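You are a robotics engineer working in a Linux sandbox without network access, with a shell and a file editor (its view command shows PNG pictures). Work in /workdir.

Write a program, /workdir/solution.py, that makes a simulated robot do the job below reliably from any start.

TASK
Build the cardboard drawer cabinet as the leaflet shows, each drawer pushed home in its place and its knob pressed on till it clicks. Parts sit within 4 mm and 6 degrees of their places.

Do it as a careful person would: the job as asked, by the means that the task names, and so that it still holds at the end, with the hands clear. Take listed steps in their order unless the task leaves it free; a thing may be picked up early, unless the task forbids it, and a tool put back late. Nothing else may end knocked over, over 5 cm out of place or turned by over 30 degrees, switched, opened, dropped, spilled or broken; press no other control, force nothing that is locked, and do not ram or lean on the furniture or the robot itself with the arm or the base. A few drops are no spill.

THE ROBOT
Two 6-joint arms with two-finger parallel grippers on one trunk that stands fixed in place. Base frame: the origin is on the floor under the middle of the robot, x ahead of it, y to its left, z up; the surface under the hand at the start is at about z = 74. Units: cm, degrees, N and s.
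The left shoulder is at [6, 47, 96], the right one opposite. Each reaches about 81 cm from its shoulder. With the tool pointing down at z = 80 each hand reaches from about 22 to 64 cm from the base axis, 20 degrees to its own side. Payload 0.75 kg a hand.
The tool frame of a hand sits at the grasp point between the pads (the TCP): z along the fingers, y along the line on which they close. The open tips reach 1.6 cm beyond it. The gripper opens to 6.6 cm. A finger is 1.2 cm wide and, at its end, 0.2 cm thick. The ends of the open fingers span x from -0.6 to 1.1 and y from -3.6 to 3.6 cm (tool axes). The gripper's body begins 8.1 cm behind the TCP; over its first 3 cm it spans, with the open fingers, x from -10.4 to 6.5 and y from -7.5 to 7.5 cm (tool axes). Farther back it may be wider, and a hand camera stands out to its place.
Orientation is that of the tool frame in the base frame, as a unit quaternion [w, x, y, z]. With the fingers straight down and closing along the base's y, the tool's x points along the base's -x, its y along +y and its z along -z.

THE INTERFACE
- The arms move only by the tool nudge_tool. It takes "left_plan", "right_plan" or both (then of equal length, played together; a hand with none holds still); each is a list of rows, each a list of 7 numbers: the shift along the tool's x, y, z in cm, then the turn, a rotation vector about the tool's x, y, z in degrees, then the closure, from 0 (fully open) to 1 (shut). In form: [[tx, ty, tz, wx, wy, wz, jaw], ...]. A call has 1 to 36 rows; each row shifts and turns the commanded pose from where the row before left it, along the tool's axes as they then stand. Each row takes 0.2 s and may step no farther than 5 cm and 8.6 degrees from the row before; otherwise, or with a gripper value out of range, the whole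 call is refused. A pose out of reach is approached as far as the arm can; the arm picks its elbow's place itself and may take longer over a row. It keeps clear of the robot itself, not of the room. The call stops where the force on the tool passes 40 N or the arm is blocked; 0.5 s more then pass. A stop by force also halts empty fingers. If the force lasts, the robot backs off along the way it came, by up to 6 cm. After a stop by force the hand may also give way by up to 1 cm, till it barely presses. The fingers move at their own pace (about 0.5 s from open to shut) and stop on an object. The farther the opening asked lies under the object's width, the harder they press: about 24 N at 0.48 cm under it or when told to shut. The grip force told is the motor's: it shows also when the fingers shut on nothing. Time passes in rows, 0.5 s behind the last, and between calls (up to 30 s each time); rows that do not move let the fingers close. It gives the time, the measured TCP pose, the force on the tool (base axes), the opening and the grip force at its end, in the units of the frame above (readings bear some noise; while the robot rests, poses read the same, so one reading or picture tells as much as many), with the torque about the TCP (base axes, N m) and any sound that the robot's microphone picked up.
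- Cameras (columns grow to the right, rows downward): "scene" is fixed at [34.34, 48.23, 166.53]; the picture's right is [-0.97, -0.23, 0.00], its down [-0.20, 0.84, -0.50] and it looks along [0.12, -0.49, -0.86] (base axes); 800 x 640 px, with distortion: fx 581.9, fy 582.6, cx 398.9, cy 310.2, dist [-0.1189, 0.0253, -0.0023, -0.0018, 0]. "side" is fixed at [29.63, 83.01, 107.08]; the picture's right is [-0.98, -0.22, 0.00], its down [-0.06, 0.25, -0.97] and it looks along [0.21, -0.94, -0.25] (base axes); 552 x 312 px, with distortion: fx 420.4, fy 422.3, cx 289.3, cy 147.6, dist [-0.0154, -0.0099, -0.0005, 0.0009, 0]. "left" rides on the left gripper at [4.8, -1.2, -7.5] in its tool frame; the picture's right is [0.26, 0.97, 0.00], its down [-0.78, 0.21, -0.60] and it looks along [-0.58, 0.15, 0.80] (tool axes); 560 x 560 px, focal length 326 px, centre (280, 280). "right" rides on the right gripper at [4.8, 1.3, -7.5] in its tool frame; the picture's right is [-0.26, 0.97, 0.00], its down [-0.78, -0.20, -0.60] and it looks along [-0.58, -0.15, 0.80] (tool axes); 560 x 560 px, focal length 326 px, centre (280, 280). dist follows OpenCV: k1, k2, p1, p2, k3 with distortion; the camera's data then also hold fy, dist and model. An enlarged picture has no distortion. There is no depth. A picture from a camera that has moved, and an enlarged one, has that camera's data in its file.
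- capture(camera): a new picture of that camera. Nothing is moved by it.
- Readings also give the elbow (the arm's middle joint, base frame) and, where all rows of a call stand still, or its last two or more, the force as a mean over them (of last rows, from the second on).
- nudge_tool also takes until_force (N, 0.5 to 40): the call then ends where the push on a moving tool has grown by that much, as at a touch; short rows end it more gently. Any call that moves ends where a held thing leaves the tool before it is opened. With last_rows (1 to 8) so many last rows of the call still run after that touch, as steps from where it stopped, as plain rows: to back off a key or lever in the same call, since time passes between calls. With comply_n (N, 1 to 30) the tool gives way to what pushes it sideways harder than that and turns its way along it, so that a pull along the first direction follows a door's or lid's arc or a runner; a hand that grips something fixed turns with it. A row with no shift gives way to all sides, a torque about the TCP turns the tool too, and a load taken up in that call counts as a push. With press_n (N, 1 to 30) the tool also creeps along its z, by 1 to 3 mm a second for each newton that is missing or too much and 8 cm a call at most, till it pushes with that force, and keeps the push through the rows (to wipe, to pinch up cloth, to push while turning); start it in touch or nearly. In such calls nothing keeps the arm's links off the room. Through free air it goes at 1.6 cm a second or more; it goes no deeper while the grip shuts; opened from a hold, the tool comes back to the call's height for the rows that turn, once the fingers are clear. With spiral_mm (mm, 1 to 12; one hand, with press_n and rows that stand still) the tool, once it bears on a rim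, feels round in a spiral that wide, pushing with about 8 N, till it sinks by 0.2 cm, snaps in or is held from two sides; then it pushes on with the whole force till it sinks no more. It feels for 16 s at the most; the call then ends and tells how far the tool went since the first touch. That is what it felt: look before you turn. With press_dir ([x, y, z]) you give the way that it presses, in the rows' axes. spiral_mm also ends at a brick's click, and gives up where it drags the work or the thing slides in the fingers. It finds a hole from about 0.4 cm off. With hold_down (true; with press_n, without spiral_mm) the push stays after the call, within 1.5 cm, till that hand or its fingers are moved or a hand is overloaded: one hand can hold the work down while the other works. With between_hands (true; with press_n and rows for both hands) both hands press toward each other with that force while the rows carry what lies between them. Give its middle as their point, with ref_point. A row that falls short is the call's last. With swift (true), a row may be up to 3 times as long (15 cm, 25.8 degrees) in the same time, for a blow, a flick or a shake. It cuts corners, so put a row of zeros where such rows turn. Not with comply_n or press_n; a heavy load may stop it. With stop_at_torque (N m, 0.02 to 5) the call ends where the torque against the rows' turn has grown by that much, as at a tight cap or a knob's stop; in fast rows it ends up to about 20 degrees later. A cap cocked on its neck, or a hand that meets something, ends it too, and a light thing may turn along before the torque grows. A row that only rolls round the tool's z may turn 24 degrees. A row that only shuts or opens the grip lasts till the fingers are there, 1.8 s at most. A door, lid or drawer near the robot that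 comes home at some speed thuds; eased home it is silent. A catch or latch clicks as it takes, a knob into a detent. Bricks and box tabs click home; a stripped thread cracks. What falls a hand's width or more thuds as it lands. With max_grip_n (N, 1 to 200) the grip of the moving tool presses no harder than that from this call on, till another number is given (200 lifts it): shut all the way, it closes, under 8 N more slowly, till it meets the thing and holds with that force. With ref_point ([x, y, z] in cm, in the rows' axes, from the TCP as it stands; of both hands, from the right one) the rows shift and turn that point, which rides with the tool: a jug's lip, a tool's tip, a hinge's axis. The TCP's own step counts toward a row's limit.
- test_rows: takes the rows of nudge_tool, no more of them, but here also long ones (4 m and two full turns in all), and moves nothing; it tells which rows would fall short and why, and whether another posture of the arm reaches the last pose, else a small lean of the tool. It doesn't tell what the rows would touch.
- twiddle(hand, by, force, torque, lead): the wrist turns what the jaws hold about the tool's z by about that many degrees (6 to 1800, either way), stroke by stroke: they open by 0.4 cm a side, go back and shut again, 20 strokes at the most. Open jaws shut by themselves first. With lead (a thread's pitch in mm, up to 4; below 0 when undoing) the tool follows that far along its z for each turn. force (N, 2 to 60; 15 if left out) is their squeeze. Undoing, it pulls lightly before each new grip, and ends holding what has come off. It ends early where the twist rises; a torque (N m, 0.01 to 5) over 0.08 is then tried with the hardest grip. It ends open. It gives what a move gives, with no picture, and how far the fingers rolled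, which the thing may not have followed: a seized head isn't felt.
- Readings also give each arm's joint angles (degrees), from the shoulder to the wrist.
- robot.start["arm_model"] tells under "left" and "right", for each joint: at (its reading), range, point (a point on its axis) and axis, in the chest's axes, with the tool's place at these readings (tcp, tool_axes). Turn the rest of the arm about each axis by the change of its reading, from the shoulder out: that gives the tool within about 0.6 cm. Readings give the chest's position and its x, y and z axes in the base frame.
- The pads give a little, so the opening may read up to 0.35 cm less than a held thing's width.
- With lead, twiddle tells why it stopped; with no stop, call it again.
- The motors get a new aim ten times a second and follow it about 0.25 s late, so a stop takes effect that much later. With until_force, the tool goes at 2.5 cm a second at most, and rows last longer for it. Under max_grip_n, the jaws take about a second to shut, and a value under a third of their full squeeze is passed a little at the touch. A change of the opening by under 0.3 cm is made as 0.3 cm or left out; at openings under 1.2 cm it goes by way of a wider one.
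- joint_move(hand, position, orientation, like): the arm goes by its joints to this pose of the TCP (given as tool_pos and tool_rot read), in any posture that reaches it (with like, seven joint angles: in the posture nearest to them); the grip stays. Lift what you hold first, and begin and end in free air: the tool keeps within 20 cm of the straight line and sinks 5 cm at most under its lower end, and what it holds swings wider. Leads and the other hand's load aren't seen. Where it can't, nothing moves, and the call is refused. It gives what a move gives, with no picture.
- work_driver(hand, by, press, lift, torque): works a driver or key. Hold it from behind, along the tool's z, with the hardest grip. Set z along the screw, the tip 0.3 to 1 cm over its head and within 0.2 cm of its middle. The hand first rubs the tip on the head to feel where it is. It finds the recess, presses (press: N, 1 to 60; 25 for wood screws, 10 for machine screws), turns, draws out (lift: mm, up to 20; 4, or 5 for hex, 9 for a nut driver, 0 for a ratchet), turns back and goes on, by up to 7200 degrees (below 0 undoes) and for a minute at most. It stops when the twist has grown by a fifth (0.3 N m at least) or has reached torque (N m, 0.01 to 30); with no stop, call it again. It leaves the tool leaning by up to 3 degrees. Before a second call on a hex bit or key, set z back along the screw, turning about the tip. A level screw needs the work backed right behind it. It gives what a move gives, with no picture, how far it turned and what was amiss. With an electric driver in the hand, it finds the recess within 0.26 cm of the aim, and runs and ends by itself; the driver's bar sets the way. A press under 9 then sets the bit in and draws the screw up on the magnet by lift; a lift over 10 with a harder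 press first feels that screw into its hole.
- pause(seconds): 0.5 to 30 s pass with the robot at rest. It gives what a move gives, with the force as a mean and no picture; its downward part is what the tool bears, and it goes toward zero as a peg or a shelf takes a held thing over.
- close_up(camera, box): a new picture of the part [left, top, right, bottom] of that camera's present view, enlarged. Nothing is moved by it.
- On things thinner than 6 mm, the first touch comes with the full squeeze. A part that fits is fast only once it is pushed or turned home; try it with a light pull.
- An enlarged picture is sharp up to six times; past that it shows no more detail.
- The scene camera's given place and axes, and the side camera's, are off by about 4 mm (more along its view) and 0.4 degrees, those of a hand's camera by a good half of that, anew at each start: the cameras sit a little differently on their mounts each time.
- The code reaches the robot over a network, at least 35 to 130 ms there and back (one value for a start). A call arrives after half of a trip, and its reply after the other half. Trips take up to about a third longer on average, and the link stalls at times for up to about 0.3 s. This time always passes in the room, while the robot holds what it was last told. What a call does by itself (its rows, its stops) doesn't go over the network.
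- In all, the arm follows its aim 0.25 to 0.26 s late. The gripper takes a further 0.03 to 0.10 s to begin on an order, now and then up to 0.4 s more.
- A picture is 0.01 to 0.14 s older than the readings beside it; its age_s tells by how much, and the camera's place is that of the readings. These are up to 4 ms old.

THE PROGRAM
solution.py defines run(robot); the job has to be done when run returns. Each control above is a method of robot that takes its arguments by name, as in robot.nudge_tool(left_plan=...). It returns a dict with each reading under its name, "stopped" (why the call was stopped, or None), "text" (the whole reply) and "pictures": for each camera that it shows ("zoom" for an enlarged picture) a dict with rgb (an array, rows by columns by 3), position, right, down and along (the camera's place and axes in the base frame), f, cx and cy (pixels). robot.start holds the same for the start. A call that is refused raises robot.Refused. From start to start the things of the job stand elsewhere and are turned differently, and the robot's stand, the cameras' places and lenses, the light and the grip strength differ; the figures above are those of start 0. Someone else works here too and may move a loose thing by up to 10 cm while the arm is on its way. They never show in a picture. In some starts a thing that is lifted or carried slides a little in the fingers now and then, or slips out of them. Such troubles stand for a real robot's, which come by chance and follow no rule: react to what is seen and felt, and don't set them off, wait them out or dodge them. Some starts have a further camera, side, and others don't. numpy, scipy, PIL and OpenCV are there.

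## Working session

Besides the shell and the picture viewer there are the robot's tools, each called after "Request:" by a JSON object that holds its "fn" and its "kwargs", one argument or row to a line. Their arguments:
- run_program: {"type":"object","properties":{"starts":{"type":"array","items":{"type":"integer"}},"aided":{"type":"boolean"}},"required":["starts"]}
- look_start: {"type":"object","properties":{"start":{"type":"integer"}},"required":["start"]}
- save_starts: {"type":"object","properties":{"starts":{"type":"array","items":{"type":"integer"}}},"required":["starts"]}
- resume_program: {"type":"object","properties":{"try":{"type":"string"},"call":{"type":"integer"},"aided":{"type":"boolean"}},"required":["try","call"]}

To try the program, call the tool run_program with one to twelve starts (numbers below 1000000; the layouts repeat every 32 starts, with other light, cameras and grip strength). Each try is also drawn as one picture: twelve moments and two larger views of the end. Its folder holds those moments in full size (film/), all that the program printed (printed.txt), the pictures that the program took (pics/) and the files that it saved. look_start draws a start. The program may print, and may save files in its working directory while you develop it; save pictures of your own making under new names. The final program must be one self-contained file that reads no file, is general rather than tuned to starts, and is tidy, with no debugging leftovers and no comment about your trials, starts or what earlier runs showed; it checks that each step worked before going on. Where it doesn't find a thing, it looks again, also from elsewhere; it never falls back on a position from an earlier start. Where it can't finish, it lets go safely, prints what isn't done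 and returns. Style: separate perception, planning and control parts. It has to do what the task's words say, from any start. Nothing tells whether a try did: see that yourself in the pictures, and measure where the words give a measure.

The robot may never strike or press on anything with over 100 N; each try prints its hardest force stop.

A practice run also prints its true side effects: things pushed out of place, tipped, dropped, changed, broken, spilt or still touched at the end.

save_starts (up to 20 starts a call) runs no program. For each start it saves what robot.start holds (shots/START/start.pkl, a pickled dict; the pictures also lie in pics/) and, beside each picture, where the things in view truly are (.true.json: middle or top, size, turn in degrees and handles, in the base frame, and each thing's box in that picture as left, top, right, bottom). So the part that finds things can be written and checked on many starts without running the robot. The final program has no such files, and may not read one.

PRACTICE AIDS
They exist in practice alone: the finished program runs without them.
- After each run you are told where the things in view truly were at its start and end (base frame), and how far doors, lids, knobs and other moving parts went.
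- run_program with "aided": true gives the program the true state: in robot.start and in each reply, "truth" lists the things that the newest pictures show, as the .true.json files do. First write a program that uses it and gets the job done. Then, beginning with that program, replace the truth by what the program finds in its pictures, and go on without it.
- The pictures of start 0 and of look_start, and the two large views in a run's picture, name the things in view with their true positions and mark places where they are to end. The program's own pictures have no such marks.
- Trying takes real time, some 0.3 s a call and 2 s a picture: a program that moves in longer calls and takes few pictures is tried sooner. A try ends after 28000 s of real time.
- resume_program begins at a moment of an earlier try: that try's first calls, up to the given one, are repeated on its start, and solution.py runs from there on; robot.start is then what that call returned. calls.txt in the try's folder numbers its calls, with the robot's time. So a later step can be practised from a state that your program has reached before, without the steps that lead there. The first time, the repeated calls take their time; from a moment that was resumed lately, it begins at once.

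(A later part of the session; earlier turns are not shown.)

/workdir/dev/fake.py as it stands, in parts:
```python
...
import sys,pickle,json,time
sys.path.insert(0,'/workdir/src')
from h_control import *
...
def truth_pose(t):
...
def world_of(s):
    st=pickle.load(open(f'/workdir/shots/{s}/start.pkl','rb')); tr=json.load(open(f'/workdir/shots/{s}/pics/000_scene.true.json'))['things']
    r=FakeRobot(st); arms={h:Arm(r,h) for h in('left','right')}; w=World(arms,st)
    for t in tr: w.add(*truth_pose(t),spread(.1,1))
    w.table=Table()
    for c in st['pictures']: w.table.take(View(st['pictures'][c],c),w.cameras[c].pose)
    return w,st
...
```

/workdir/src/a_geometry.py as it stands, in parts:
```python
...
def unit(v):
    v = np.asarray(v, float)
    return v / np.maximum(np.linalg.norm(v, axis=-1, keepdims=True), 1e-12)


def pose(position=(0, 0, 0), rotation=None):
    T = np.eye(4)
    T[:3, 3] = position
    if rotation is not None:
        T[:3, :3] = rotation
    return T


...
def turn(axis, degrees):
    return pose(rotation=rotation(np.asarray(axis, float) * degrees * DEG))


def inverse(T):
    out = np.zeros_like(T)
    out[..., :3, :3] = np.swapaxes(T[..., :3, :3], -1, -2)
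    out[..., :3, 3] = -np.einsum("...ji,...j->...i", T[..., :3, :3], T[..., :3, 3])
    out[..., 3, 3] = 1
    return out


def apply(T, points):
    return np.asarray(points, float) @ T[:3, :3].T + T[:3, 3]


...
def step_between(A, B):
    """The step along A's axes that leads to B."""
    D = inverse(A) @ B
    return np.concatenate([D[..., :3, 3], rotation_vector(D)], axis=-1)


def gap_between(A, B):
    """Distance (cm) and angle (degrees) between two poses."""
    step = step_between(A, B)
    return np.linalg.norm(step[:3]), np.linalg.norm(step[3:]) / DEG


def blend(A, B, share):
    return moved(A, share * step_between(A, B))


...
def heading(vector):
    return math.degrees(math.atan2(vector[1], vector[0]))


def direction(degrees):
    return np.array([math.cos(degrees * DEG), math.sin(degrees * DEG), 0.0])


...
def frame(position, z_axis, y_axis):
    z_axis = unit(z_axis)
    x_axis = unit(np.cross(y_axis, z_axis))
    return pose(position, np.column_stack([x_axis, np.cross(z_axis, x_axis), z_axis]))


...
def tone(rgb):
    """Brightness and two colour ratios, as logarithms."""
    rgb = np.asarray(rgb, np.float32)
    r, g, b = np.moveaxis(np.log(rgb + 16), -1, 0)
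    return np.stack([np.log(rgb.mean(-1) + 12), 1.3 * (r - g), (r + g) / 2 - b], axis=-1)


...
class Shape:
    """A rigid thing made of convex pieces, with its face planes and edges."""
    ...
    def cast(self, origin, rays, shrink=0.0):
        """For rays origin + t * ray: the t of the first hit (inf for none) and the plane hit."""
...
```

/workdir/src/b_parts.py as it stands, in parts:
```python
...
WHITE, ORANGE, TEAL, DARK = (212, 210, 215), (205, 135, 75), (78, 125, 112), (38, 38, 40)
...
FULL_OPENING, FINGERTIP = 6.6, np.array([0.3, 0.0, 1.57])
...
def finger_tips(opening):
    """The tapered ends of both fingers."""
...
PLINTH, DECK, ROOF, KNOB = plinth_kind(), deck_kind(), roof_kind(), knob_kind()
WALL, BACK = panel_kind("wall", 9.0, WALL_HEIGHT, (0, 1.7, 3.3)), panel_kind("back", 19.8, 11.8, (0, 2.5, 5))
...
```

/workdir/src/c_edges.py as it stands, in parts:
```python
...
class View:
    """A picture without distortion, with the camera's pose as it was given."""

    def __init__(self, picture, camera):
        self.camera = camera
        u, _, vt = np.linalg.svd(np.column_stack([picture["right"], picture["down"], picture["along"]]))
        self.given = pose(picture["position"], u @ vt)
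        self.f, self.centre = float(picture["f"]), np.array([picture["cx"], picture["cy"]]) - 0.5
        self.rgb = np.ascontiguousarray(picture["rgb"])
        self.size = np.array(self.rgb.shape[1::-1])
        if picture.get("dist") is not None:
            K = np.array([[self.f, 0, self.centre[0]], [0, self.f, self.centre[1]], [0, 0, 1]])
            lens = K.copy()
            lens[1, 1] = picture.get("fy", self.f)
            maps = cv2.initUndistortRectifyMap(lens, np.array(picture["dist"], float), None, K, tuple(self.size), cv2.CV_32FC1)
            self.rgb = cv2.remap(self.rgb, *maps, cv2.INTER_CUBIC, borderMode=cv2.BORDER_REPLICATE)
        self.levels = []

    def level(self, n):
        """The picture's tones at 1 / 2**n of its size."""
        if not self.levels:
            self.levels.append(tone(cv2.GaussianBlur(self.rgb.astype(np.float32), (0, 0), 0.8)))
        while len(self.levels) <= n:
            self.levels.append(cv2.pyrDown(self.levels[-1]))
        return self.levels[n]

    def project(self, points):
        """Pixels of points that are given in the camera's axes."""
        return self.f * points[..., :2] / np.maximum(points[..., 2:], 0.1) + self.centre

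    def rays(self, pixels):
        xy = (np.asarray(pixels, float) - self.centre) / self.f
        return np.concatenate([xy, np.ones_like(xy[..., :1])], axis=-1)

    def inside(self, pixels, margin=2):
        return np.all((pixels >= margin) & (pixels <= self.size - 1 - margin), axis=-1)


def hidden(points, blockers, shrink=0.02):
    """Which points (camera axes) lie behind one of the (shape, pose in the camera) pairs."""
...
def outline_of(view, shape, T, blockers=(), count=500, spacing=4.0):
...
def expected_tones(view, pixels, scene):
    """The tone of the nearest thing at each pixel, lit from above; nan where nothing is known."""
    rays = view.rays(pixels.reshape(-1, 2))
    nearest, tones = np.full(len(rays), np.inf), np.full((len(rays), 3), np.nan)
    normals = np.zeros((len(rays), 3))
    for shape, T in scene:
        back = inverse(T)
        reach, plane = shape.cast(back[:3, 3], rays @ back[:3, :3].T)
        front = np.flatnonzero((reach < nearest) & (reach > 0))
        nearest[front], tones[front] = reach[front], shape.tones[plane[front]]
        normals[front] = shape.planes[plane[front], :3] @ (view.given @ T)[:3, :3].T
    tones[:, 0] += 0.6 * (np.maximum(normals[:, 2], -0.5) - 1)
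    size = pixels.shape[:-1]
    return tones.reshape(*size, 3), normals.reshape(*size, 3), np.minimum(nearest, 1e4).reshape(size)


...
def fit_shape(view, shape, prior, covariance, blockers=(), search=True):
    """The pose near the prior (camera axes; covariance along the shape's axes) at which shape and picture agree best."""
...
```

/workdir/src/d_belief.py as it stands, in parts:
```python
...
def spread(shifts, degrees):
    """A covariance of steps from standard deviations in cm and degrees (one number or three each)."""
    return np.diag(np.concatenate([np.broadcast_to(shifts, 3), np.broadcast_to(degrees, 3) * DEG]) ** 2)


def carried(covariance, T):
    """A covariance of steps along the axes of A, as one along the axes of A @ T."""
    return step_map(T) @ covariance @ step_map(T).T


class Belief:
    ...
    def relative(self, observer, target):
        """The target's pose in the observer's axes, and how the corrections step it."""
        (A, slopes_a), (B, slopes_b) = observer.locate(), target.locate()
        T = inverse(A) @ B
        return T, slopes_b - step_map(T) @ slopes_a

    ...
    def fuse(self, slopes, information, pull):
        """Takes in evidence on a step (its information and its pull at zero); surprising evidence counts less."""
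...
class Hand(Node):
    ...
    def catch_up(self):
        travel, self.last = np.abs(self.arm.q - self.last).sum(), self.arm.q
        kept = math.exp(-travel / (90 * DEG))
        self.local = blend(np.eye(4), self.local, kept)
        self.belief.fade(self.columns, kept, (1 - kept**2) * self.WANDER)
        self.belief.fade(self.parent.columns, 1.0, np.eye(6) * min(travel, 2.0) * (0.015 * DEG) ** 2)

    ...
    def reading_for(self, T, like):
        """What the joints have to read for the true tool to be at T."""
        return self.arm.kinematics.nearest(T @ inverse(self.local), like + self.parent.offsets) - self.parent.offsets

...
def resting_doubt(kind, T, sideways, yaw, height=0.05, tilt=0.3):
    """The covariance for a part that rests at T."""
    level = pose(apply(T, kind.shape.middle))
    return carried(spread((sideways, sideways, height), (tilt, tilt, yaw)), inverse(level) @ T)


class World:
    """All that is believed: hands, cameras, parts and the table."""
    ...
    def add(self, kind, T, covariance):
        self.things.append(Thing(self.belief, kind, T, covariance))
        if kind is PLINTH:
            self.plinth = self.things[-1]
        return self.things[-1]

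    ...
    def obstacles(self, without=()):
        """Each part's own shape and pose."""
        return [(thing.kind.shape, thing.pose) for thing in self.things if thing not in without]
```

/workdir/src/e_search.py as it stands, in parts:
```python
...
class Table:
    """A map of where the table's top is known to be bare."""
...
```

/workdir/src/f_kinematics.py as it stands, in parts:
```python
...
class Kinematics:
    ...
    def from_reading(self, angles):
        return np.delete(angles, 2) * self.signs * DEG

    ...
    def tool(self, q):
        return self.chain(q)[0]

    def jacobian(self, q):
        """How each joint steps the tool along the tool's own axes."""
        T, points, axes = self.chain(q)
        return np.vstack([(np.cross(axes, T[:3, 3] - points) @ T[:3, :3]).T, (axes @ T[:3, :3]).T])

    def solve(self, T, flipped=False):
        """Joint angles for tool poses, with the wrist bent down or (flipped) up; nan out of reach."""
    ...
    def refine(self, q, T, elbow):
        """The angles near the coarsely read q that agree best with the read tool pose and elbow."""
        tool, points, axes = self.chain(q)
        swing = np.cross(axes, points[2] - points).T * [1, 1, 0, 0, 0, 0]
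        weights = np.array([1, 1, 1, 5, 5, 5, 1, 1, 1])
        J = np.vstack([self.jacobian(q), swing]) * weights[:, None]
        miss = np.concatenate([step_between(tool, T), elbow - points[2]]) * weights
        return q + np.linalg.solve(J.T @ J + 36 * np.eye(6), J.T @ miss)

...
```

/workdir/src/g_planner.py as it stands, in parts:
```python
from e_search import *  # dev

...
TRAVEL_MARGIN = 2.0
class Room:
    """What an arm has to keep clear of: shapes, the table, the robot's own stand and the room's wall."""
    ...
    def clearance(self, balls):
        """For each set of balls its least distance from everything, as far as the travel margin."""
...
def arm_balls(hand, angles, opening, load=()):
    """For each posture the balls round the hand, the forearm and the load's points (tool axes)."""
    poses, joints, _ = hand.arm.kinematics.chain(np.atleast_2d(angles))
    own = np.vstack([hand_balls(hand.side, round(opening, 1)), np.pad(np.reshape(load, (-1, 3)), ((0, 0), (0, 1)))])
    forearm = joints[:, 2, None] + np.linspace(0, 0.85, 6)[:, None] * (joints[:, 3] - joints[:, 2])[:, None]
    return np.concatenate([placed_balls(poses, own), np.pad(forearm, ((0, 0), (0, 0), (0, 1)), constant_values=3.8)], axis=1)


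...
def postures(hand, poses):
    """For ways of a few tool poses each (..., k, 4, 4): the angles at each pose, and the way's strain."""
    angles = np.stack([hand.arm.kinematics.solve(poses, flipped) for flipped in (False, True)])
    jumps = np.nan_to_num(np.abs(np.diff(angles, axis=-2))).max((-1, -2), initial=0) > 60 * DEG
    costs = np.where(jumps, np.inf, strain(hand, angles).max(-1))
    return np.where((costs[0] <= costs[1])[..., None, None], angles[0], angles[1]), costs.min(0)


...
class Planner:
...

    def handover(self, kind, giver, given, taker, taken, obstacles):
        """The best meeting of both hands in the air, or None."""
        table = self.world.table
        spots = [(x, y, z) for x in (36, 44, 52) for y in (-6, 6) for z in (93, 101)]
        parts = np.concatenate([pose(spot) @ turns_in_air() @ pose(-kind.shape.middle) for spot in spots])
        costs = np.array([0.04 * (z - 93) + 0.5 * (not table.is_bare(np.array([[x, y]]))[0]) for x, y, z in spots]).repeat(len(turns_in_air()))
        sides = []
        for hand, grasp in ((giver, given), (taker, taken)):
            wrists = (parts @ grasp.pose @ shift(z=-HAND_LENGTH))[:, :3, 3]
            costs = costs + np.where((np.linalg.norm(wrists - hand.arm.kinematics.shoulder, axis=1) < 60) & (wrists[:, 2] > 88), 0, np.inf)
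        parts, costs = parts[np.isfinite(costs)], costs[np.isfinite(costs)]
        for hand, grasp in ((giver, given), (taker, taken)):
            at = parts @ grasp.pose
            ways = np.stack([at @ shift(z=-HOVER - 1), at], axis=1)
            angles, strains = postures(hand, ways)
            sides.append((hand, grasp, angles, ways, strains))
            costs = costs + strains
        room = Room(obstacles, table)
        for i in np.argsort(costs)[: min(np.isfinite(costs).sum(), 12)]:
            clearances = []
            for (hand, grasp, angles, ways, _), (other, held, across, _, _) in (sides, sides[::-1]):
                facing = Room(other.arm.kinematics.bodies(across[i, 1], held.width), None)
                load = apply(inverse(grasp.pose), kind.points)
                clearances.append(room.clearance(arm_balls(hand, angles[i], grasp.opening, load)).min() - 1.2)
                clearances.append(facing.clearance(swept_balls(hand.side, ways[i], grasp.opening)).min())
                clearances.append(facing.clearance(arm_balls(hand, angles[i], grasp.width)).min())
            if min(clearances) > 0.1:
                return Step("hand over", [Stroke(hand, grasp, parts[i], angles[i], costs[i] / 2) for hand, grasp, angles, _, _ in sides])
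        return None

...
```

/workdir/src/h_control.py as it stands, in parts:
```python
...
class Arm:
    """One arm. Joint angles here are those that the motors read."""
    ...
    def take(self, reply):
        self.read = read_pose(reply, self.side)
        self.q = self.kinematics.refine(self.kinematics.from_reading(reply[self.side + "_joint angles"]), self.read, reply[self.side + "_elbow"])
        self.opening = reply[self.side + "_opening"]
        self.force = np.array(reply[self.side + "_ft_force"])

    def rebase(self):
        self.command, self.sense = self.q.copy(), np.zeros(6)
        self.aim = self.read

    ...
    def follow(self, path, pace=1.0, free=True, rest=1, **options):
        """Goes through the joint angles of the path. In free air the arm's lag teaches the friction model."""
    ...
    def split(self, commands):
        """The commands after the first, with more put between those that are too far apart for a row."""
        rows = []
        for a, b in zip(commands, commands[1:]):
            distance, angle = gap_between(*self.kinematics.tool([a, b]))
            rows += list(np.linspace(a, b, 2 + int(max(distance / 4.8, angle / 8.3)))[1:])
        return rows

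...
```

```bash
cd /workdir && python - <<'EOF'
p='src/c_edges.py'; s=open(p).read()
s=s.replace('''    """A picture without distortion, with the camera's pose as it was given."""

    def __init__(self, picture, camera):
        self.camera = camera
''','''    """A picture without distortion. Beside the given pose of the camera it keeps the believed one, and the arms' shapes."""

    def __init__(self, picture, camera, gains=(1, 1, 1)):
        self.camera, self.gains = camera, np.float32(gains)
''')
s=s.replace('''        self.f, self.centre = float''','''        self.pose, self.arms = self.given, []
        self.f, self.centre = float''')
s=s.replace('''        if picture.get("dist") is not None:
            K = np.array([[self.f, 0, self.centre[0]], [0, self.f, self.centre[1]], [0, 0, 1]])
            lens = K.copy()
            lens[1, 1] = picture.get("fy", self.f)
            maps = cv2.initUndistortRectifyMap(lens, np.array(picture["dist"], float), None, K, tuple(self.size), cv2.CV_32FC1)
''','''        self.distortion = np.array(picture.get("dist") or np.zeros(5), float)
        if self.distortion.any():
            K = np.array([[self.f, 0, self.centre[0]], [0, self.f, self.centre[1]], [0, 0, 1]])
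            lens = K.copy()
            lens[1, 1] = picture.get("fy", self.f)
            maps = cv2.initUndistortRectifyMap(lens, self.distortion, None, K, tuple(self.size), cv2.CV_32FC1)
''')
s=s.replace("cv2.GaussianBlur(self.rgb.astype(np.float32), (0, 0), 0.8)","cv2.GaussianBlur(self.rgb * self.gains, (0, 0), 0.8)")
s=s.replace('''    def rays(self, pixels):''','''    def project_distorted(self, points):
        """The same in the picture as the camera gives it."""
        xy = points[..., :2] / np.maximum(points[..., 2:], 0.1)
        r2 = np.minimum((xy**2).sum(-1, keepdims=True), 1.0)
        return self.f * xy * (1 + self.distortion[0] * r2 + self.distortion[1] * r2**2) + self.centre

    def rays(self, pixels):''')
s=s.replace("(view.given @ T)","(view.pose @ T)")
open(p,'w').write(s)
EOF
cat > src/e2_eyes.py <<'EOF'
from e_search import *  # dev

# =============================================================================
# Perception, part 4: taking pictures and updating the belief from them
# =============================================================================

GOOD_SUPPORT, GOOD_COLOUR = 0.3, 0.45


@dataclass
class Sight:
    """What one picture says of a thing: whether enough of it is in view, whether it is there, and the fit."""

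    in_view: bool
    found: bool
    fit: Fit
    colour: float = 0.0


class Eyes:
    def __init__(self, robot, world):
        self.robot, self.world = robot, world
        self.gains = {name: white_balance(view) for name, view in world.lenses.items()}
        self.fixed = [name for name in world.cameras if name not in world.hands]

    def shoot(self, camera, points=None, margin=2.0):
        """A new view from the camera; with points, enlarged round them. None if they are out of its sight."""
        world = self.world
        if points is None:
            picture = self.robot.capture(camera=camera)["pictures"][camera]
        else:
            lens, seen = world.lenses[camera], apply(inverse(world.cameras[camera].pose), points)
            pixels = lens.project_distorted(seen)
            if np.mean(lens.inside(pixels) & (seen[:, 2] > 2)) < 0.3:
                return None
            low, high = pixels.min(0).clip(0, lens.size), pixels.max(0).clip(0, lens.size)
            half = lens.size / 2 * np.clip(((high - low + 2 * margin * lens.f / seen[:, 2].mean()) / lens.size).max(), 1 / 6, 1)
            middle = np.clip((low + high) / 2, half, lens.size - half)
            box = [int(v) for v in (*np.ceil(middle - half), *np.floor(middle + half))]
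            picture = self.robot.close_up(camera=camera, box=box)["pictures"]["zoom"]
        view = View(picture, camera, self.gains[camera])
        if camera in world.hands:
            world.hands[camera].arm.note(view.given @ inverse(world.mounts[camera]))
        for hand in world.hands.values():
            hand.catch_up()
        return self.restamp(view)

    def restamp(self, view):
        """Gives a view that was just taken the camera's and the arms' poses as they are now believed."""
        view.pose = self.world.cameras[view.camera].pose
        view.arms = [body for hand in self.world.hands.values() for body in hand.bodies()[: 1 if hand.side == view.camera else 4]]
        return view

    def blockers(self, view, thing):
        """All else that may hide the thing, in the camera's axes."""
        world = self.world
        whole = thing is None or (thing is not world.plinth and thing.place is None)
        others = [other for other in world.things if other is not thing]
        if whole or thing is world.plinth:
            bodies = [(other.shape, other.pose) for other in others if other.place is None]
        else:
            bodies = [(other.kind.shape, other.pose) for other in others]
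        back = inverse(view.pose)
        return [(shape, back @ T) for shape, T in bodies + view.arms]

    def sight(self, view, thing, extra=None):
        """Fits the thing near where it is believed to be, without changing the belief."""
        belief = self.world.belief
        T, slopes = belief.relative(self.world.cameras[view.camera], thing)
        doubt = belief.doubt(slopes) + carried(spread(0.06, 0.3), pose(-thing.shape.middle)) + (0 if extra is None else extra)
        blockers = in_the_way(thing.shape, T, self.blockers(self.restamp(view), thing))
        fit = fit_shape(view, thing.shape, T, doubt, blockers)
        if fit.count < 20:
            return Sight(False, False, fit)
        colour = colour_agreement(view, thing.shape, fit.pose, blockers)
        return Sight(True, fit.support > GOOD_SUPPORT and colour > GOOD_COLOUR, fit, colour)

    def accept(self, view, node, fit, middle, floor=1.0):
        belief = self.world.belief
        T, slopes = belief.relative(self.world.cameras[view.camera], node)
        noise = floor**2 * carried(spread(0.025, 0.12), pose(-middle))
        soften = np.linalg.inv(np.eye(6) + fit.information @ noise)
        surprise = belief.fuse(slopes, soften @ fit.information, soften @ (fit.pull + fit.information @ step_between(T, fit.pose)))
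        self.restamp(view)
        return surprise

    def check(self, view, thing):
        """Updates the belief if the thing shows where it should."""
        sight = self.sight(view, thing)
        if sight.found:
            self.accept(view, thing, sight.fit, thing.shape.middle)
        return sight

    def check_fingers(self, view):
        """Learns from the open fingers how the hand's camera sits."""
        hand = self.world.hands[view.camera]
        T, slopes = self.world.belief.relative(self.world.cameras[view.camera], hand)
        fit = fit_shape(view, Shape(finger_tips(hand.arm.opening)), T, self.world.belief.doubt(slopes) + spread(0.03, 0.1))
        if fit.support > 0.35:
            self.accept(view, hand, fit, FINGERTIP, 2.0)
EOF
cat >> src/e_search.py <<'EOF'


def white_balance(view):
    """Gains that give the lit table its usual colour."""
    rgb = view.rgb[::3, ::3].reshape(-1, 3).astype(np.float32)
    tones = tone(rgb)
    table = rgb[(tones[:, 1] < -0.2) & (tones[:, 1] > -1.0) & (np.abs(tones[:, 2] + 0.2) < 0.35) & (rgb[:, 1] > 40)]
    if len(table) < 300:
        return np.ones(3)
    lit = table[table[:, 1] >= np.median(table[:, 1])]
    return np.clip(np.array(TEAL) / np.median(lit, axis=0), 0.5, 2.0)


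def likeness(seen, paint):
    """From 0 to 1, how well tones agree with a paint's tone in any light or shade."""
    miss = np.linalg.norm(seen[..., 1:] - paint[..., 1:], axis=-1) / (0.13 + 0.24 * np.linalg.norm(paint[..., 1:], axis=-1))
    brighter = seen[..., 0] - paint[..., 0]
    return np.exp(-0.5 * (miss**2 + (np.maximum(brighter - 0.3, 0) / 0.15) ** 2 + (np.minimum(brighter + 1.1, 0) / 0.3) ** 2))


def in_the_way(shape, T, bodies):
    """Those of the bodies (camera axes) that may show in front of, behind or beside the shape."""
    def cone(shape, T):
        middle = apply(T, shape.middle)
        return unit(middle), math.asin(shape.radius / np.linalg.norm(middle)) if shape.radius < np.linalg.norm(middle) else math.pi

    axis, width = cone(shape, T)
    cones = [cone(*body) for body in bodies]
    return [body for body, (other, angle) in zip(bodies, cones) if math.acos(np.clip(axis @ other, -1, 1)) < width + angle + 0.03]


def colour_agreement(view, shape, T, blockers):
    """How well the picture has the shape's paints where the shape would show; each paint that shows counts alike."""
    corners = view.project(apply(T, shape.vertices))
    low, high = corners.min(0).clip(0, view.size - 1), corners.max(0).clip(0, view.size - 1)
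    pixels = np.stack(np.meshgrid(*np.linspace(low, high, 32).T), axis=-1).reshape(-1, 2)
    rays, back = view.rays(pixels), inverse(T)
    reach, plane = shape.cast(back[:3, 3], rays @ back[:3, :3].T)
    shows = np.flatnonzero(np.isfinite(reach))
    shows = shows[~hidden(rays[shows] * reach[shows, None], blockers)]
    if len(shows) < 8:
        return 0.5
    paints = shape.tones[plane[shows]]
    agreement = likeness(view.level(0)[tuple(pixels[shows].astype(int).T[::-1])], paints)
    _, group, sizes = np.unique(paints[:, 1], return_inverse=True, return_counts=True)
    return float(np.average(agreement, weights=1 / np.sqrt(sizes[group])))
EOF
sed -i 's/^from e_search import \*  # dev/from e2_eyes import *  # dev/' src/g_planner.py
python - <<'EOF'
p='/workdir/src/g_planner.py'; s=open(p).read()
s=s.replace('''    def handover(self, kind''','''    def parking(self, hand):
        """A posture that leaves the table to the other arm and to the cameras."""
        outward = 1 if hand.side == "left" else -1
        return np.array([10 * outward + 15 * (outward < 0), -38, 116, 0, 82, 0]) * DEG

    def viewpoint(self, hand, target, distance, azimuths=range(0, 360, 30), elevations=(50, 65, 80), hidden_by=()):
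        """A free posture from which the hand's camera sees the target above the fingers; None if there is none."""
        eyes = [direction(a) * math.cos(e * DEG) + Z * math.sin(e * DEG) for a in azimuths for e in elevations]
        eyes = [eye for eye in eyes if not any(np.isfinite(shape.cast(apply(inverse(T), target), eye[None] @ T[:3, :3])[0][0]) for shape, T in hidden_by)]
        if not eyes:
            return None
        cameras = [frame(target + distance * eye, -eye, -Z + 0.01 * X) @ turn(Z, roll) @ turn(X, -17) for eye in eyes for roll in range(0, 360, 20)]
        angles, costs = postures(hand, (np.array(cameras) @ inverse(self.world.mounts[hand.side]))[:, None])
        costs += 0.3 * np.nan_to_num(np.abs(angles[:, 0] - hand.angles).max(1))
        room = Room(self.world.obstacles([hand.load]), self.world.table)
        load = () if hand.load is None else apply(hand.load.local, hand.load.kind.points)
        for i in np.argsort(costs)[: min(np.isfinite(costs).sum(), 150)]:
            if room.clearance(arm_balls(hand, angles[i], FULL_OPENING, load))[0] > TRAVEL_MARGIN - 0.1:
                return angles[i, 0]
        return None

    def handover(self, kind''')
open(p,'w').write(s)
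p='/workdir/src/h_control.py'; s=open(p).read()
s=s.replace('''        self.q = self.kinematics.refine(self.kinematics.from_reading(reply[self.side + "_joint angles"]), self.read, reply[self.side + "_elbow"])
''','''        self.elbow = reply[self.side + "_elbow"]
        self.q = self.kinematics.refine(self.kinematics.from_reading(reply[self.side + "_joint angles"]), self.read, self.elbow)
''')
s=s.replace('''    def rebase(self):''','''    def note(self, read):
        """Takes in a newer reading of the tool's pose alone."""
        self.read, self.q = read, self.kinematics.refine(self.q, read, None)

    def rebase(self):''')
s=s.replace('''        self.elbow = reply[self.side + "_elbow"]
''','').replace("self.read, self.elbow)",'self.read, reply[self.side + "_elbow"])')
open(p,'w').write(s)
p='/workdir/src/f_kinematics.py'; s=open(p).read()
s=s.replace('''        weights = np.array([1, 1, 1, 5, 5, 5, 1, 1, 1])
        J = np.vstack([self.jacobian(q), swing]) * weights[:, None]
        miss = np.concatenate([step_between(tool, T), elbow - points[2]]) * weights
        return q + np.linalg.solve(J.T @ J + 36 * np.eye(6), J.T @ miss)''','''        weights = np.array([1, 1, 1, 30, 30, 30, 0, 0, 0] if elbow is None else [1, 1, 1, 8, 8, 8, 0.2, 0.2, 0.2])
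        J = np.vstack([self.jacobian(q), swing]) * weights[:, None]
        miss = np.concatenate([step_between(tool, T), np.zeros(3) if elbow is None else elbow - points[2]]) * weights
        return q + np.linalg.solve(J.T @ J + (1 if elbow is None else 16) * np.eye(6), J.T @ miss)''')
open(p,'w').write(s)
EOF
cat > src/i_motion.py <<'EOF'
from h_control import *  # dev

# =============================================================================
# Control, part 2: moving the true hands
# =============================================================================


class Setback(Exception):
    """A step did not go as meant; it may be tried again."""


class Motion:
    def __init__(self, world, planner):
        self.world, self.planner = world, planner

    def watch(self, hand, reply):
        hand.catch_up()
        if reply["stopped"]:
            raise Setback(f"the {hand.side} arm was stopped: {reply['stopped']}")
        return reply

    def go(self, hand, angles, opening=None, pace=1.0):
        """Takes the hand to a posture on a free path, with the other arm moved away if it is in the way."""
        other = self.planner.other(hand)
        widest = max(hand.arm.opening, opening or 0)
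        there = Room(other.bodies(), None).clearance(arm_balls(hand, angles, widest))[0]
        if there < 1.5 and other.load is None:
            self.park(other)
        for attempt in range(3):
            path = self.planner.path(hand, angles, widest)
            if path is None and attempt == 0 and other.load is None:
                self.park(other)
                continue
            if path is None:
                break
            if opening is not None:
                hand.arm.closure = 1 - opening / FULL_OPENING
            self.watch(hand, hand.arm.follow([q - hand.parent.offsets for q in path], pace))
            if np.abs(hand.angles - angles).max() < 5 * DEG:
                return
            hand.arm.rebase()
        raise Setback(f"the {hand.side} arm finds no way")

    def park(self, hand):
        angles = self.planner.parking(hand)
        if np.abs(hand.angles - angles).max() > 6 * DEG:
            path = self.planner.path(hand, angles)
            if path is None:
                raise Setback(f"the {hand.side} arm finds no way out")
            self.watch(hand, hand.arm.follow([q - hand.parent.offsets for q in path]))

    def readings_along(self, hand, poses):
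        path, last = [hand.arm.q], hand.pose
        for T in poses:
            distance, angle = gap_between(last, T)
            for share in np.linspace(0, 1, 2 + int(max(distance, angle / 3)))[1:]:
                path.append(hand.reading_for(blend(last, T, share), path[-1]))
            last = T
        if not np.all(np.isfinite(path)):
            raise Setback(f"a pose is out of the {hand.side} arm's reach")
        return path[1:]

    def glide(self, hand, *poses, pace=0.4, free=True, **options):
        """Moves the hand on straight lines through the poses."""
        reply = hand.arm.follow(self.readings_along(hand, poses), pace, free, **options)
        return reply if "until_force" in options else self.watch(hand, reply)

    def grip(self, hand, opening, **options):
        return self.watch(hand, hand.arm.grip(opening, **options))
EOF
cat > dev/hooks.py <<'EOF'
"""development only: logging and overlays"""
import sys,pickle,time,os
sys.path.insert(0,'/workdir/src'); sys.path.insert(0,'/workdir/dev')
import numpy as np, cv2
np.set_printoptions(linewidth=200,suppress=True,precision=2)
LOG=open('log.txt','a')
def log(*a): print(*a,file=LOG,flush=True)
def overlay(M,view,items,name,scale=1.3):
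    im=np.clip(view.rgb*view.gains,0,255)[:,:,::-1]; im=(255*(im/255.)**.7).astype(np.uint8)
    scale=scale if view.size[0]<700 else 1
    im=cv2.resize(im,None,fx=scale,fy=scale,interpolation=cv2.INTER_CUBIC)
    for k,(sh,T,bl,col) in enumerate(items):
        o=M.outline_of(view,sh,T,bl,count=1500,spacing=5/scale)
        for p in (o.pixels+.5)*scale-.5: cv2.circle(im,(int(p[0]*16),int(p[1]*16)),12,col,-1,cv2.LINE_AA,4)
    cv2.imwrite(name,im,[cv2.IMWRITE_JPEG_QUALITY,88])
def install(M,robot):
    os.makedirs('o',exist_ok=True); S={'n':0,'truth':robot.start.get('truth'),'t':0}
    shoot,sight,accept,send=M.Eyes.shoot,M.Eyes.sight,M.Eyes.accept,M.Arm.send
    for nm in ('capture','close_up'):
        def wrap(f):
            def g(**k):
                r=f(**k); S['truth']=r.get('truth'); S['pic']=list(r['pictures'].values())[0]; return r
            return g
        setattr(robot,nm,wrap(getattr(robot,nm)))
    def shoot2(self,camera,*a,**k):
        v=shoot(self,camera,*a,**k)
        if v is not None: S['n']+=1; v.n=S['n']; v.items=[]; v.truth=S['truth']; v.pic=S['pic']
        return v
    def sight2(self,view,thing,*a,**k):
        T0,sl=self.world.belief.relative(self.world.cameras[view.camera],thing); D=self.world.belief.doubt(sl)
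        t=time.time(); s=sight(self,view,thing,*a,**k); d=M.step_between(T0@M.pose(thing.shape.middle),s.fit.pose@M.pose(thing.shape.middle))
        name=thing.place.name if thing.place else thing.kind.name
        log('  #%d %s %s%s sup %.2f n %d col %.2f'%(view.n,view.camera,name,'(held)' if isinstance(thing.parent,M.Hand) else '',s.fit.support,s.fit.count,s.colour),'ok' if s.found else 'NO' if s.in_view else '--',d[:3],(d[3:]/M.DEG).round(1),'%.1fs'%(time.time()-t))
        if s.in_view:
            bl=M.in_the_way(thing.shape,T0,self.blockers(view,thing))
            view.items.append((thing.shape,s.fit.pose,bl,(255,0,255) if s.found else (0,0,255)))
            overlay(M,view,view.items,'o/%03d.jpg'%view.n)
            if S.get('keep'): pickle.dump(dict(pic=view.pic,camera=view.camera,gains=view.gains,pose=view.pose,solids=[x.__dict__ for x in thing.shape.solids],T=T0,D=D,bl=[([x.__dict__ for x in b.solids],T) for b,T in bl],name=name),open('o/%03d_%s.pkl'%(view.n,name.replace(' ','_')),'wb'))
        return s
    def accept2(self,*a,**k):
        s=accept(self,*a,**k)
        if s>16: log('     surprise %.0f'%s)
        return s
    def send2(self,poses,**k):
        r=send(self,poses,**k); S['t']=r['time_s']; S['calls']=S.get('calls',0)+1
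        extra=[l for l in r['text'].split('\n') if l and not l.startswith(('time_s','left_','right_','left joints','right joints','chest'))]
        if r['stopped'] or extra: log('   t=%.0f'%r['time_s'],self.side,'STOP' if r['stopped'] else '',r['stopped'] or '',' | '.join(extra)[:300])
        return r
    M.Eyes.shoot,M.Eyes.sight,M.Eyes.accept,M.Arm.send=shoot2,sight2,accept2,send2
    return S
EOF
cat > solution.py <<'EOF'
import sys,pickle
sys.path.insert(0,'/workdir/dev'); sys.path.insert(0,'/workdir/src')
import i_motion as M
from i_motion import *
import hooks; from hooks import log
from fake import truth_pose
def run(robot):
    S=hooks.install(M,robot); out=[]
    arms={h:Arm(robot,h) for h in('left','right')}; w=World(arms,robot.start); w.table=Table()
    E=Eyes(robot,w); P=Planner(w); Mo=Motion(w,P); L,R=w.hands.values()
    for h in arms:
        v=E.restamp(View(robot.start['pictures'][h],h,E.gains[h])); E.check_fingers(v)
    def keep(v,tag):
        if v is not None: out.append(dict(tag=tag,pic=v.pic,camera=v.camera,gains=v.gains,pose=v.pose,q={h.side:h.arm.q for h in (L,R)},truth=v.truth))
    Mo.park(L); Mo.park(R)
    for c in E.fixed:
        v=E.shoot(c); keep(v,'full'); w.table.take(v,v.pose)
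        if c=='scene': truth=v.truth
        for y0,y1 in ((-62,-12),(-25,20),(0,48)):
            keep(E.shoot(c,np.array([(x,y,z) for x in (24,70) for y in (y0,y1) for z in (74,82)]),0),'tile')
    for t in truth:
        k,T=truth_pose(t); w.add(k,T,resting_doubt(k,T,.2,1) if t['tilt']==0 else resting_doubt(k,T,2,20,2,20))
    walls=[t for t in w.things if t.kind in (WALL,BACK)]
    for c in E.fixed:
        v=E.shoot(c,apply(w.plinth.pose,PLINTH.points))
        if v: E.check(v,w.plinth)
    for hand in (L,R):
        az=heading(hand.arm.kinematics.shoulder-w.plinth.middle)
        for d,a,e in ((26,(-20,0,20),(50,60)),(19,(50,70),(45,60)),(22,(-50,-70),(45,60))):
            q=P.viewpoint(hand,w.plinth.middle,d,[az+x for x in a],e)
            if q is None: log('no viewpoint',hand.side,a); continue
            Mo.go(hand,q); v=E.shoot(hand.side); E.check(v,w.plinth); keep(v,'plinth'); log(hand.side,hand.parent.offsets/DEG)
        targets=[(np.mean([t.middle for t in walls],0),27),([t.middle for t in w.things if t.kind is ROOF][0],24)] if hand is L else [((36,-22,76),28),((36,-45,76),28),((54,-28,76),28),((54,-46,76),28)]
        for p,d in targets:
            q=P.viewpoint(hand,np.array(p),d,elevations=(65,80))
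            if q is None: log('no viewpoint',hand.side,p); continue
            Mo.go(hand,q); v=E.shoot(hand.side)
            for t in w.things:
                if np.linalg.norm(t.middle-p)<18 and (t.kind in(WALL,BACK,DECK,ROOF,PLINTH)): E.check(v,t)
            keep(v,'survey'); log(hand.side,hand.parent.offsets/DEG)
        if hand is L:
            roof=[t for t in w.things if t.kind is ROOF][0]
            for s in (-1,1):
                end=apply(roof.pose,(10.6*s,0,-.3)); a=heading(roof.pose[:3,0]*s)
                q=P.viewpoint(hand,end,19,[a+x for x in (-30,-15,0,15,30)],(22,28))
                if q is None: log('no low viewpoint',s); continue
                Mo.go(hand,q); v=E.shoot(hand.side); E.check(v,roof); keep(v,'roof end'); break
        Mo.park(hand)
    for e in out:
        c=w.cameras[e['camera']]; h=w.hands.get(e['camera'])
        e['final']=c.pose if h is None else h.arm.kinematics.tool(e['q'][h.side]+h.parent.offsets)@c.local
        e['arms']=[(s,q+w.hands[s].parent.offsets) for s,q in e['q'].items()]
    pickle.dump(dict(views=out,truth=truth,start={k:v for k,v in robot.start.items() if k!='pictures'}),open('out.pkl','wb'))
EOF
cd dev && python - <<'EOF'
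from fake import *
w,st=world_of(0); P=Planner(w)
for h in w.hands.values():
    q=P.parking(h); print(h.arm.kinematics.tool(q).round(2)); t=time.time(); print(P.path(h,q),time.time()-t)
    print(np.degrees(P.viewpoint(h,w.plinth.middle,24)),time.time()-t)
print(w.table.right)
EOF
```

```text
Traceback (most recent call last):
  File "<stdin>", line 2, in <module>
  File "/workdir/dev/fake.py", line 20, in world_of
    r=FakeRobot(st); arms={h:Arm(r,h) for h in('left','right')}; w=World(arms,st)
                                                                   ~~~~~^^^^^^^^^
  File "/workdir/src/d_belief.py", line 169, in __init__
    view = self.lenses[name] = View(picture, name)
                               ~~~~^^^^^^^^^^^^^^^
  File "/workdir/src/c_edges.py", line 19, in __init__
    self.distortion = np.array(picture.get("dist") or np.zeros(5), float)
                               ^^^^^^^^^^^^^^^^^^^^^^^^^^^^^^^^^^
ValueError: The truth value of an array with more than one element is ambiguous. Use a.any() or a.all()
```

```bash
cd /workdir; ls; ls src dev; wc -l src/*.py dev/*.py; cat solution.py
```

```text
dev
mont.py
pics
rect_leaf.py
runs
shots
solution.py
src
start0
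v
dev:
__pycache__
a7.py
a7b.py
a8.py
a9.py
c6.py
e6.py
fake.py
g2.py
g3.py
g4.py
g_drawer.py
g_finger.py
g_plinth.py
gfit.py
hooks.py
l6.py
m1.py
meas.py
p6.pkl
p6.py
pl9.py
plot.py
simple.py
t1.py
why.py

src:
__pycache__
a_geometry.py
b_parts.py
c_edges.py
d_belief.py
e2_eyes.py
e_search.py
f_kinematics.py
g_planner.py
h_control.py
i_motion.py
   216 src/a_geometry.py
   236 src/b_parts.py
   254 src/c_edges.py
   192 src/d_belief.py
   100 src/e2_eyes.py
   101 src/e_search.py
    90 src/f_kinematics.py
   369 src/g_planner.py
   131 src/h_control.py
    69 src/i_motion.py
     9 dev/a7.py
    23 dev/a7b.py
     7 dev/a8.py
    12 dev/a9.py
    16 dev/c6.py
    27 dev/e6.py
    38 dev/fake.py
    15 dev/g2.py
    35 dev/g3.py
    35 dev/g4.py
    27 dev/g_drawer.py
    24 dev/g_finger.py
    24 dev/g_plinth.py
    37 dev/gfit.py
    50 dev/hooks.py
     4 dev/l6.py
    19 dev/m1.py
    21 dev/meas.py
    33 dev/p6.py
    10 dev/pl9.py
    11 dev/plot.py
    33 dev/simple.py
     9 dev/t1.py
    20 dev/why.py
  2297 total
import sys,pickle
sys.path.insert(0,'/workdir/dev'); sys.path.insert(0,'/workdir/src')
import i_motion as M
from i_motion import *
import hooks; from hooks import log
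from fake import truth_pose
def run(robot):
    S=hooks.install(M,robot); out=[]
    arms={h:Arm(robot,h) for h in('left','right')}; w=World(arms,robot.start); w.table=Table()
    E=Eyes(robot,w); P=Planner(w); Mo=Motion(w,P); L,R=w.hands.values()
    for h in arms:
        v=E.restamp(View(robot.start['pictures'][h],h,E.gains[h])); E.check_fingers(v)
    def keep(v,tag):
        if v is not None: out.append(dict(tag=tag,pic=v.pic,camera=v.camera,gains=v.gains,pose=v.pose,q={h.side:h.arm.q for h in (L,R)},truth=v.truth))
    Mo.park(L); Mo.park(R)
    for c in E.fixed:
        v=E.shoot(c); keep(v,'full'); w.table.take(v,v.pose)
        if c=='scene': truth=v.truth
        for y0,y1 in ((-62,-12),(-25,20),(0,48)):
            keep(E.shoot(c,np.array([(x,y,z) for x in (24,70) for y in (y0,y1) for z in (74,82)]),0),'tile')
    for t in truth:
        k,T=truth_pose(t); w.add(k,T,resting_doubt(k,T,.2,1) if t['tilt']==0 else resting_doubt(k,T,2,20,2,20))
    walls=[t for t in w.things if t.kind in (WALL,BACK)]
    for c in E.fixed:
        v=E.shoot(c,apply(w.plinth.pose,PLINTH.points))
        if v: E.check(v,w.plinth)
    for hand in (L,R):
        az=heading(hand.arm.kinematics.shoulder-w.plinth.middle)
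        for d,a,e in ((26,(-20,0,20),(50,60)),(19,(50,70),(45,60)),(22,(-50,-70),(45,60))):
            q=P.viewpoint(hand,w.plinth.middle,d,[az+x for x in a],e)
            if q is None: log('no viewpoint',hand.side,a); continue
            Mo.go(hand,q); v=E.shoot(hand.side); E.check(v,w.plinth); keep(v,'plinth'); log(hand.side,hand.parent.offsets/DEG)
        targets=[(np.mean([t.middle for t in walls],0),27),([t.middle for t in w.things if t.kind is ROOF][0],24)] if hand is L else [((36,-22,76),28),((36,-45,76),28),((54,-28,76),28),((54,-46,76),28)]
        for p,d in targets:
            q=P.viewpoint(hand,np.array(p),d,elevations=(65,80))
            if q is None: log('no viewpoint',hand.side,p); continue
            Mo.go(hand,q); v=E.shoot(hand.side)
            for t in w.things:
                if np.linalg.norm(t.middle-p)<18 and (t.kind in(WALL,BACK,DECK,ROOF,PLINTH)): E.check(v,t)
            keep(v,'survey'); log(hand.side,hand.parent.offsets/DEG)
        if hand is L:
            roof=[t for t in w.things if t.kind is ROOF][0]
            for s in (-1,1):
                end=apply(roof.pose,(10.6*s,0,-.3)); a=heading(roof.pose[:3,0]*s)
                q=P.viewpoint(hand,end,19,[a+x for x in (-30,-15,0,15,30)],(22,28))
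                if q is None: log('no low viewpoint',s); continue
                Mo.go(hand,q); v=E.shoot(hand.side); E.check(v,roof); keep(v,'roof end'); break
        Mo.park(hand)
    for e in out:
        c=w.cameras[e['camera']]; h=w.hands.get(e['camera'])
        e['final']=c.pose if h is None else h.arm.kinematics.tool(e['q'][h.side]+h.parent.offsets)@c.local
        e['arms']=[(s,q+w.hands[s].parent.offsets) for s,q in e['q'].items()]
    pickle.dump(dict(views=out,truth=truth,start={k:v for k,v in robot.start.items() if k!='pictures'}),open('out.pkl','wb'))
```

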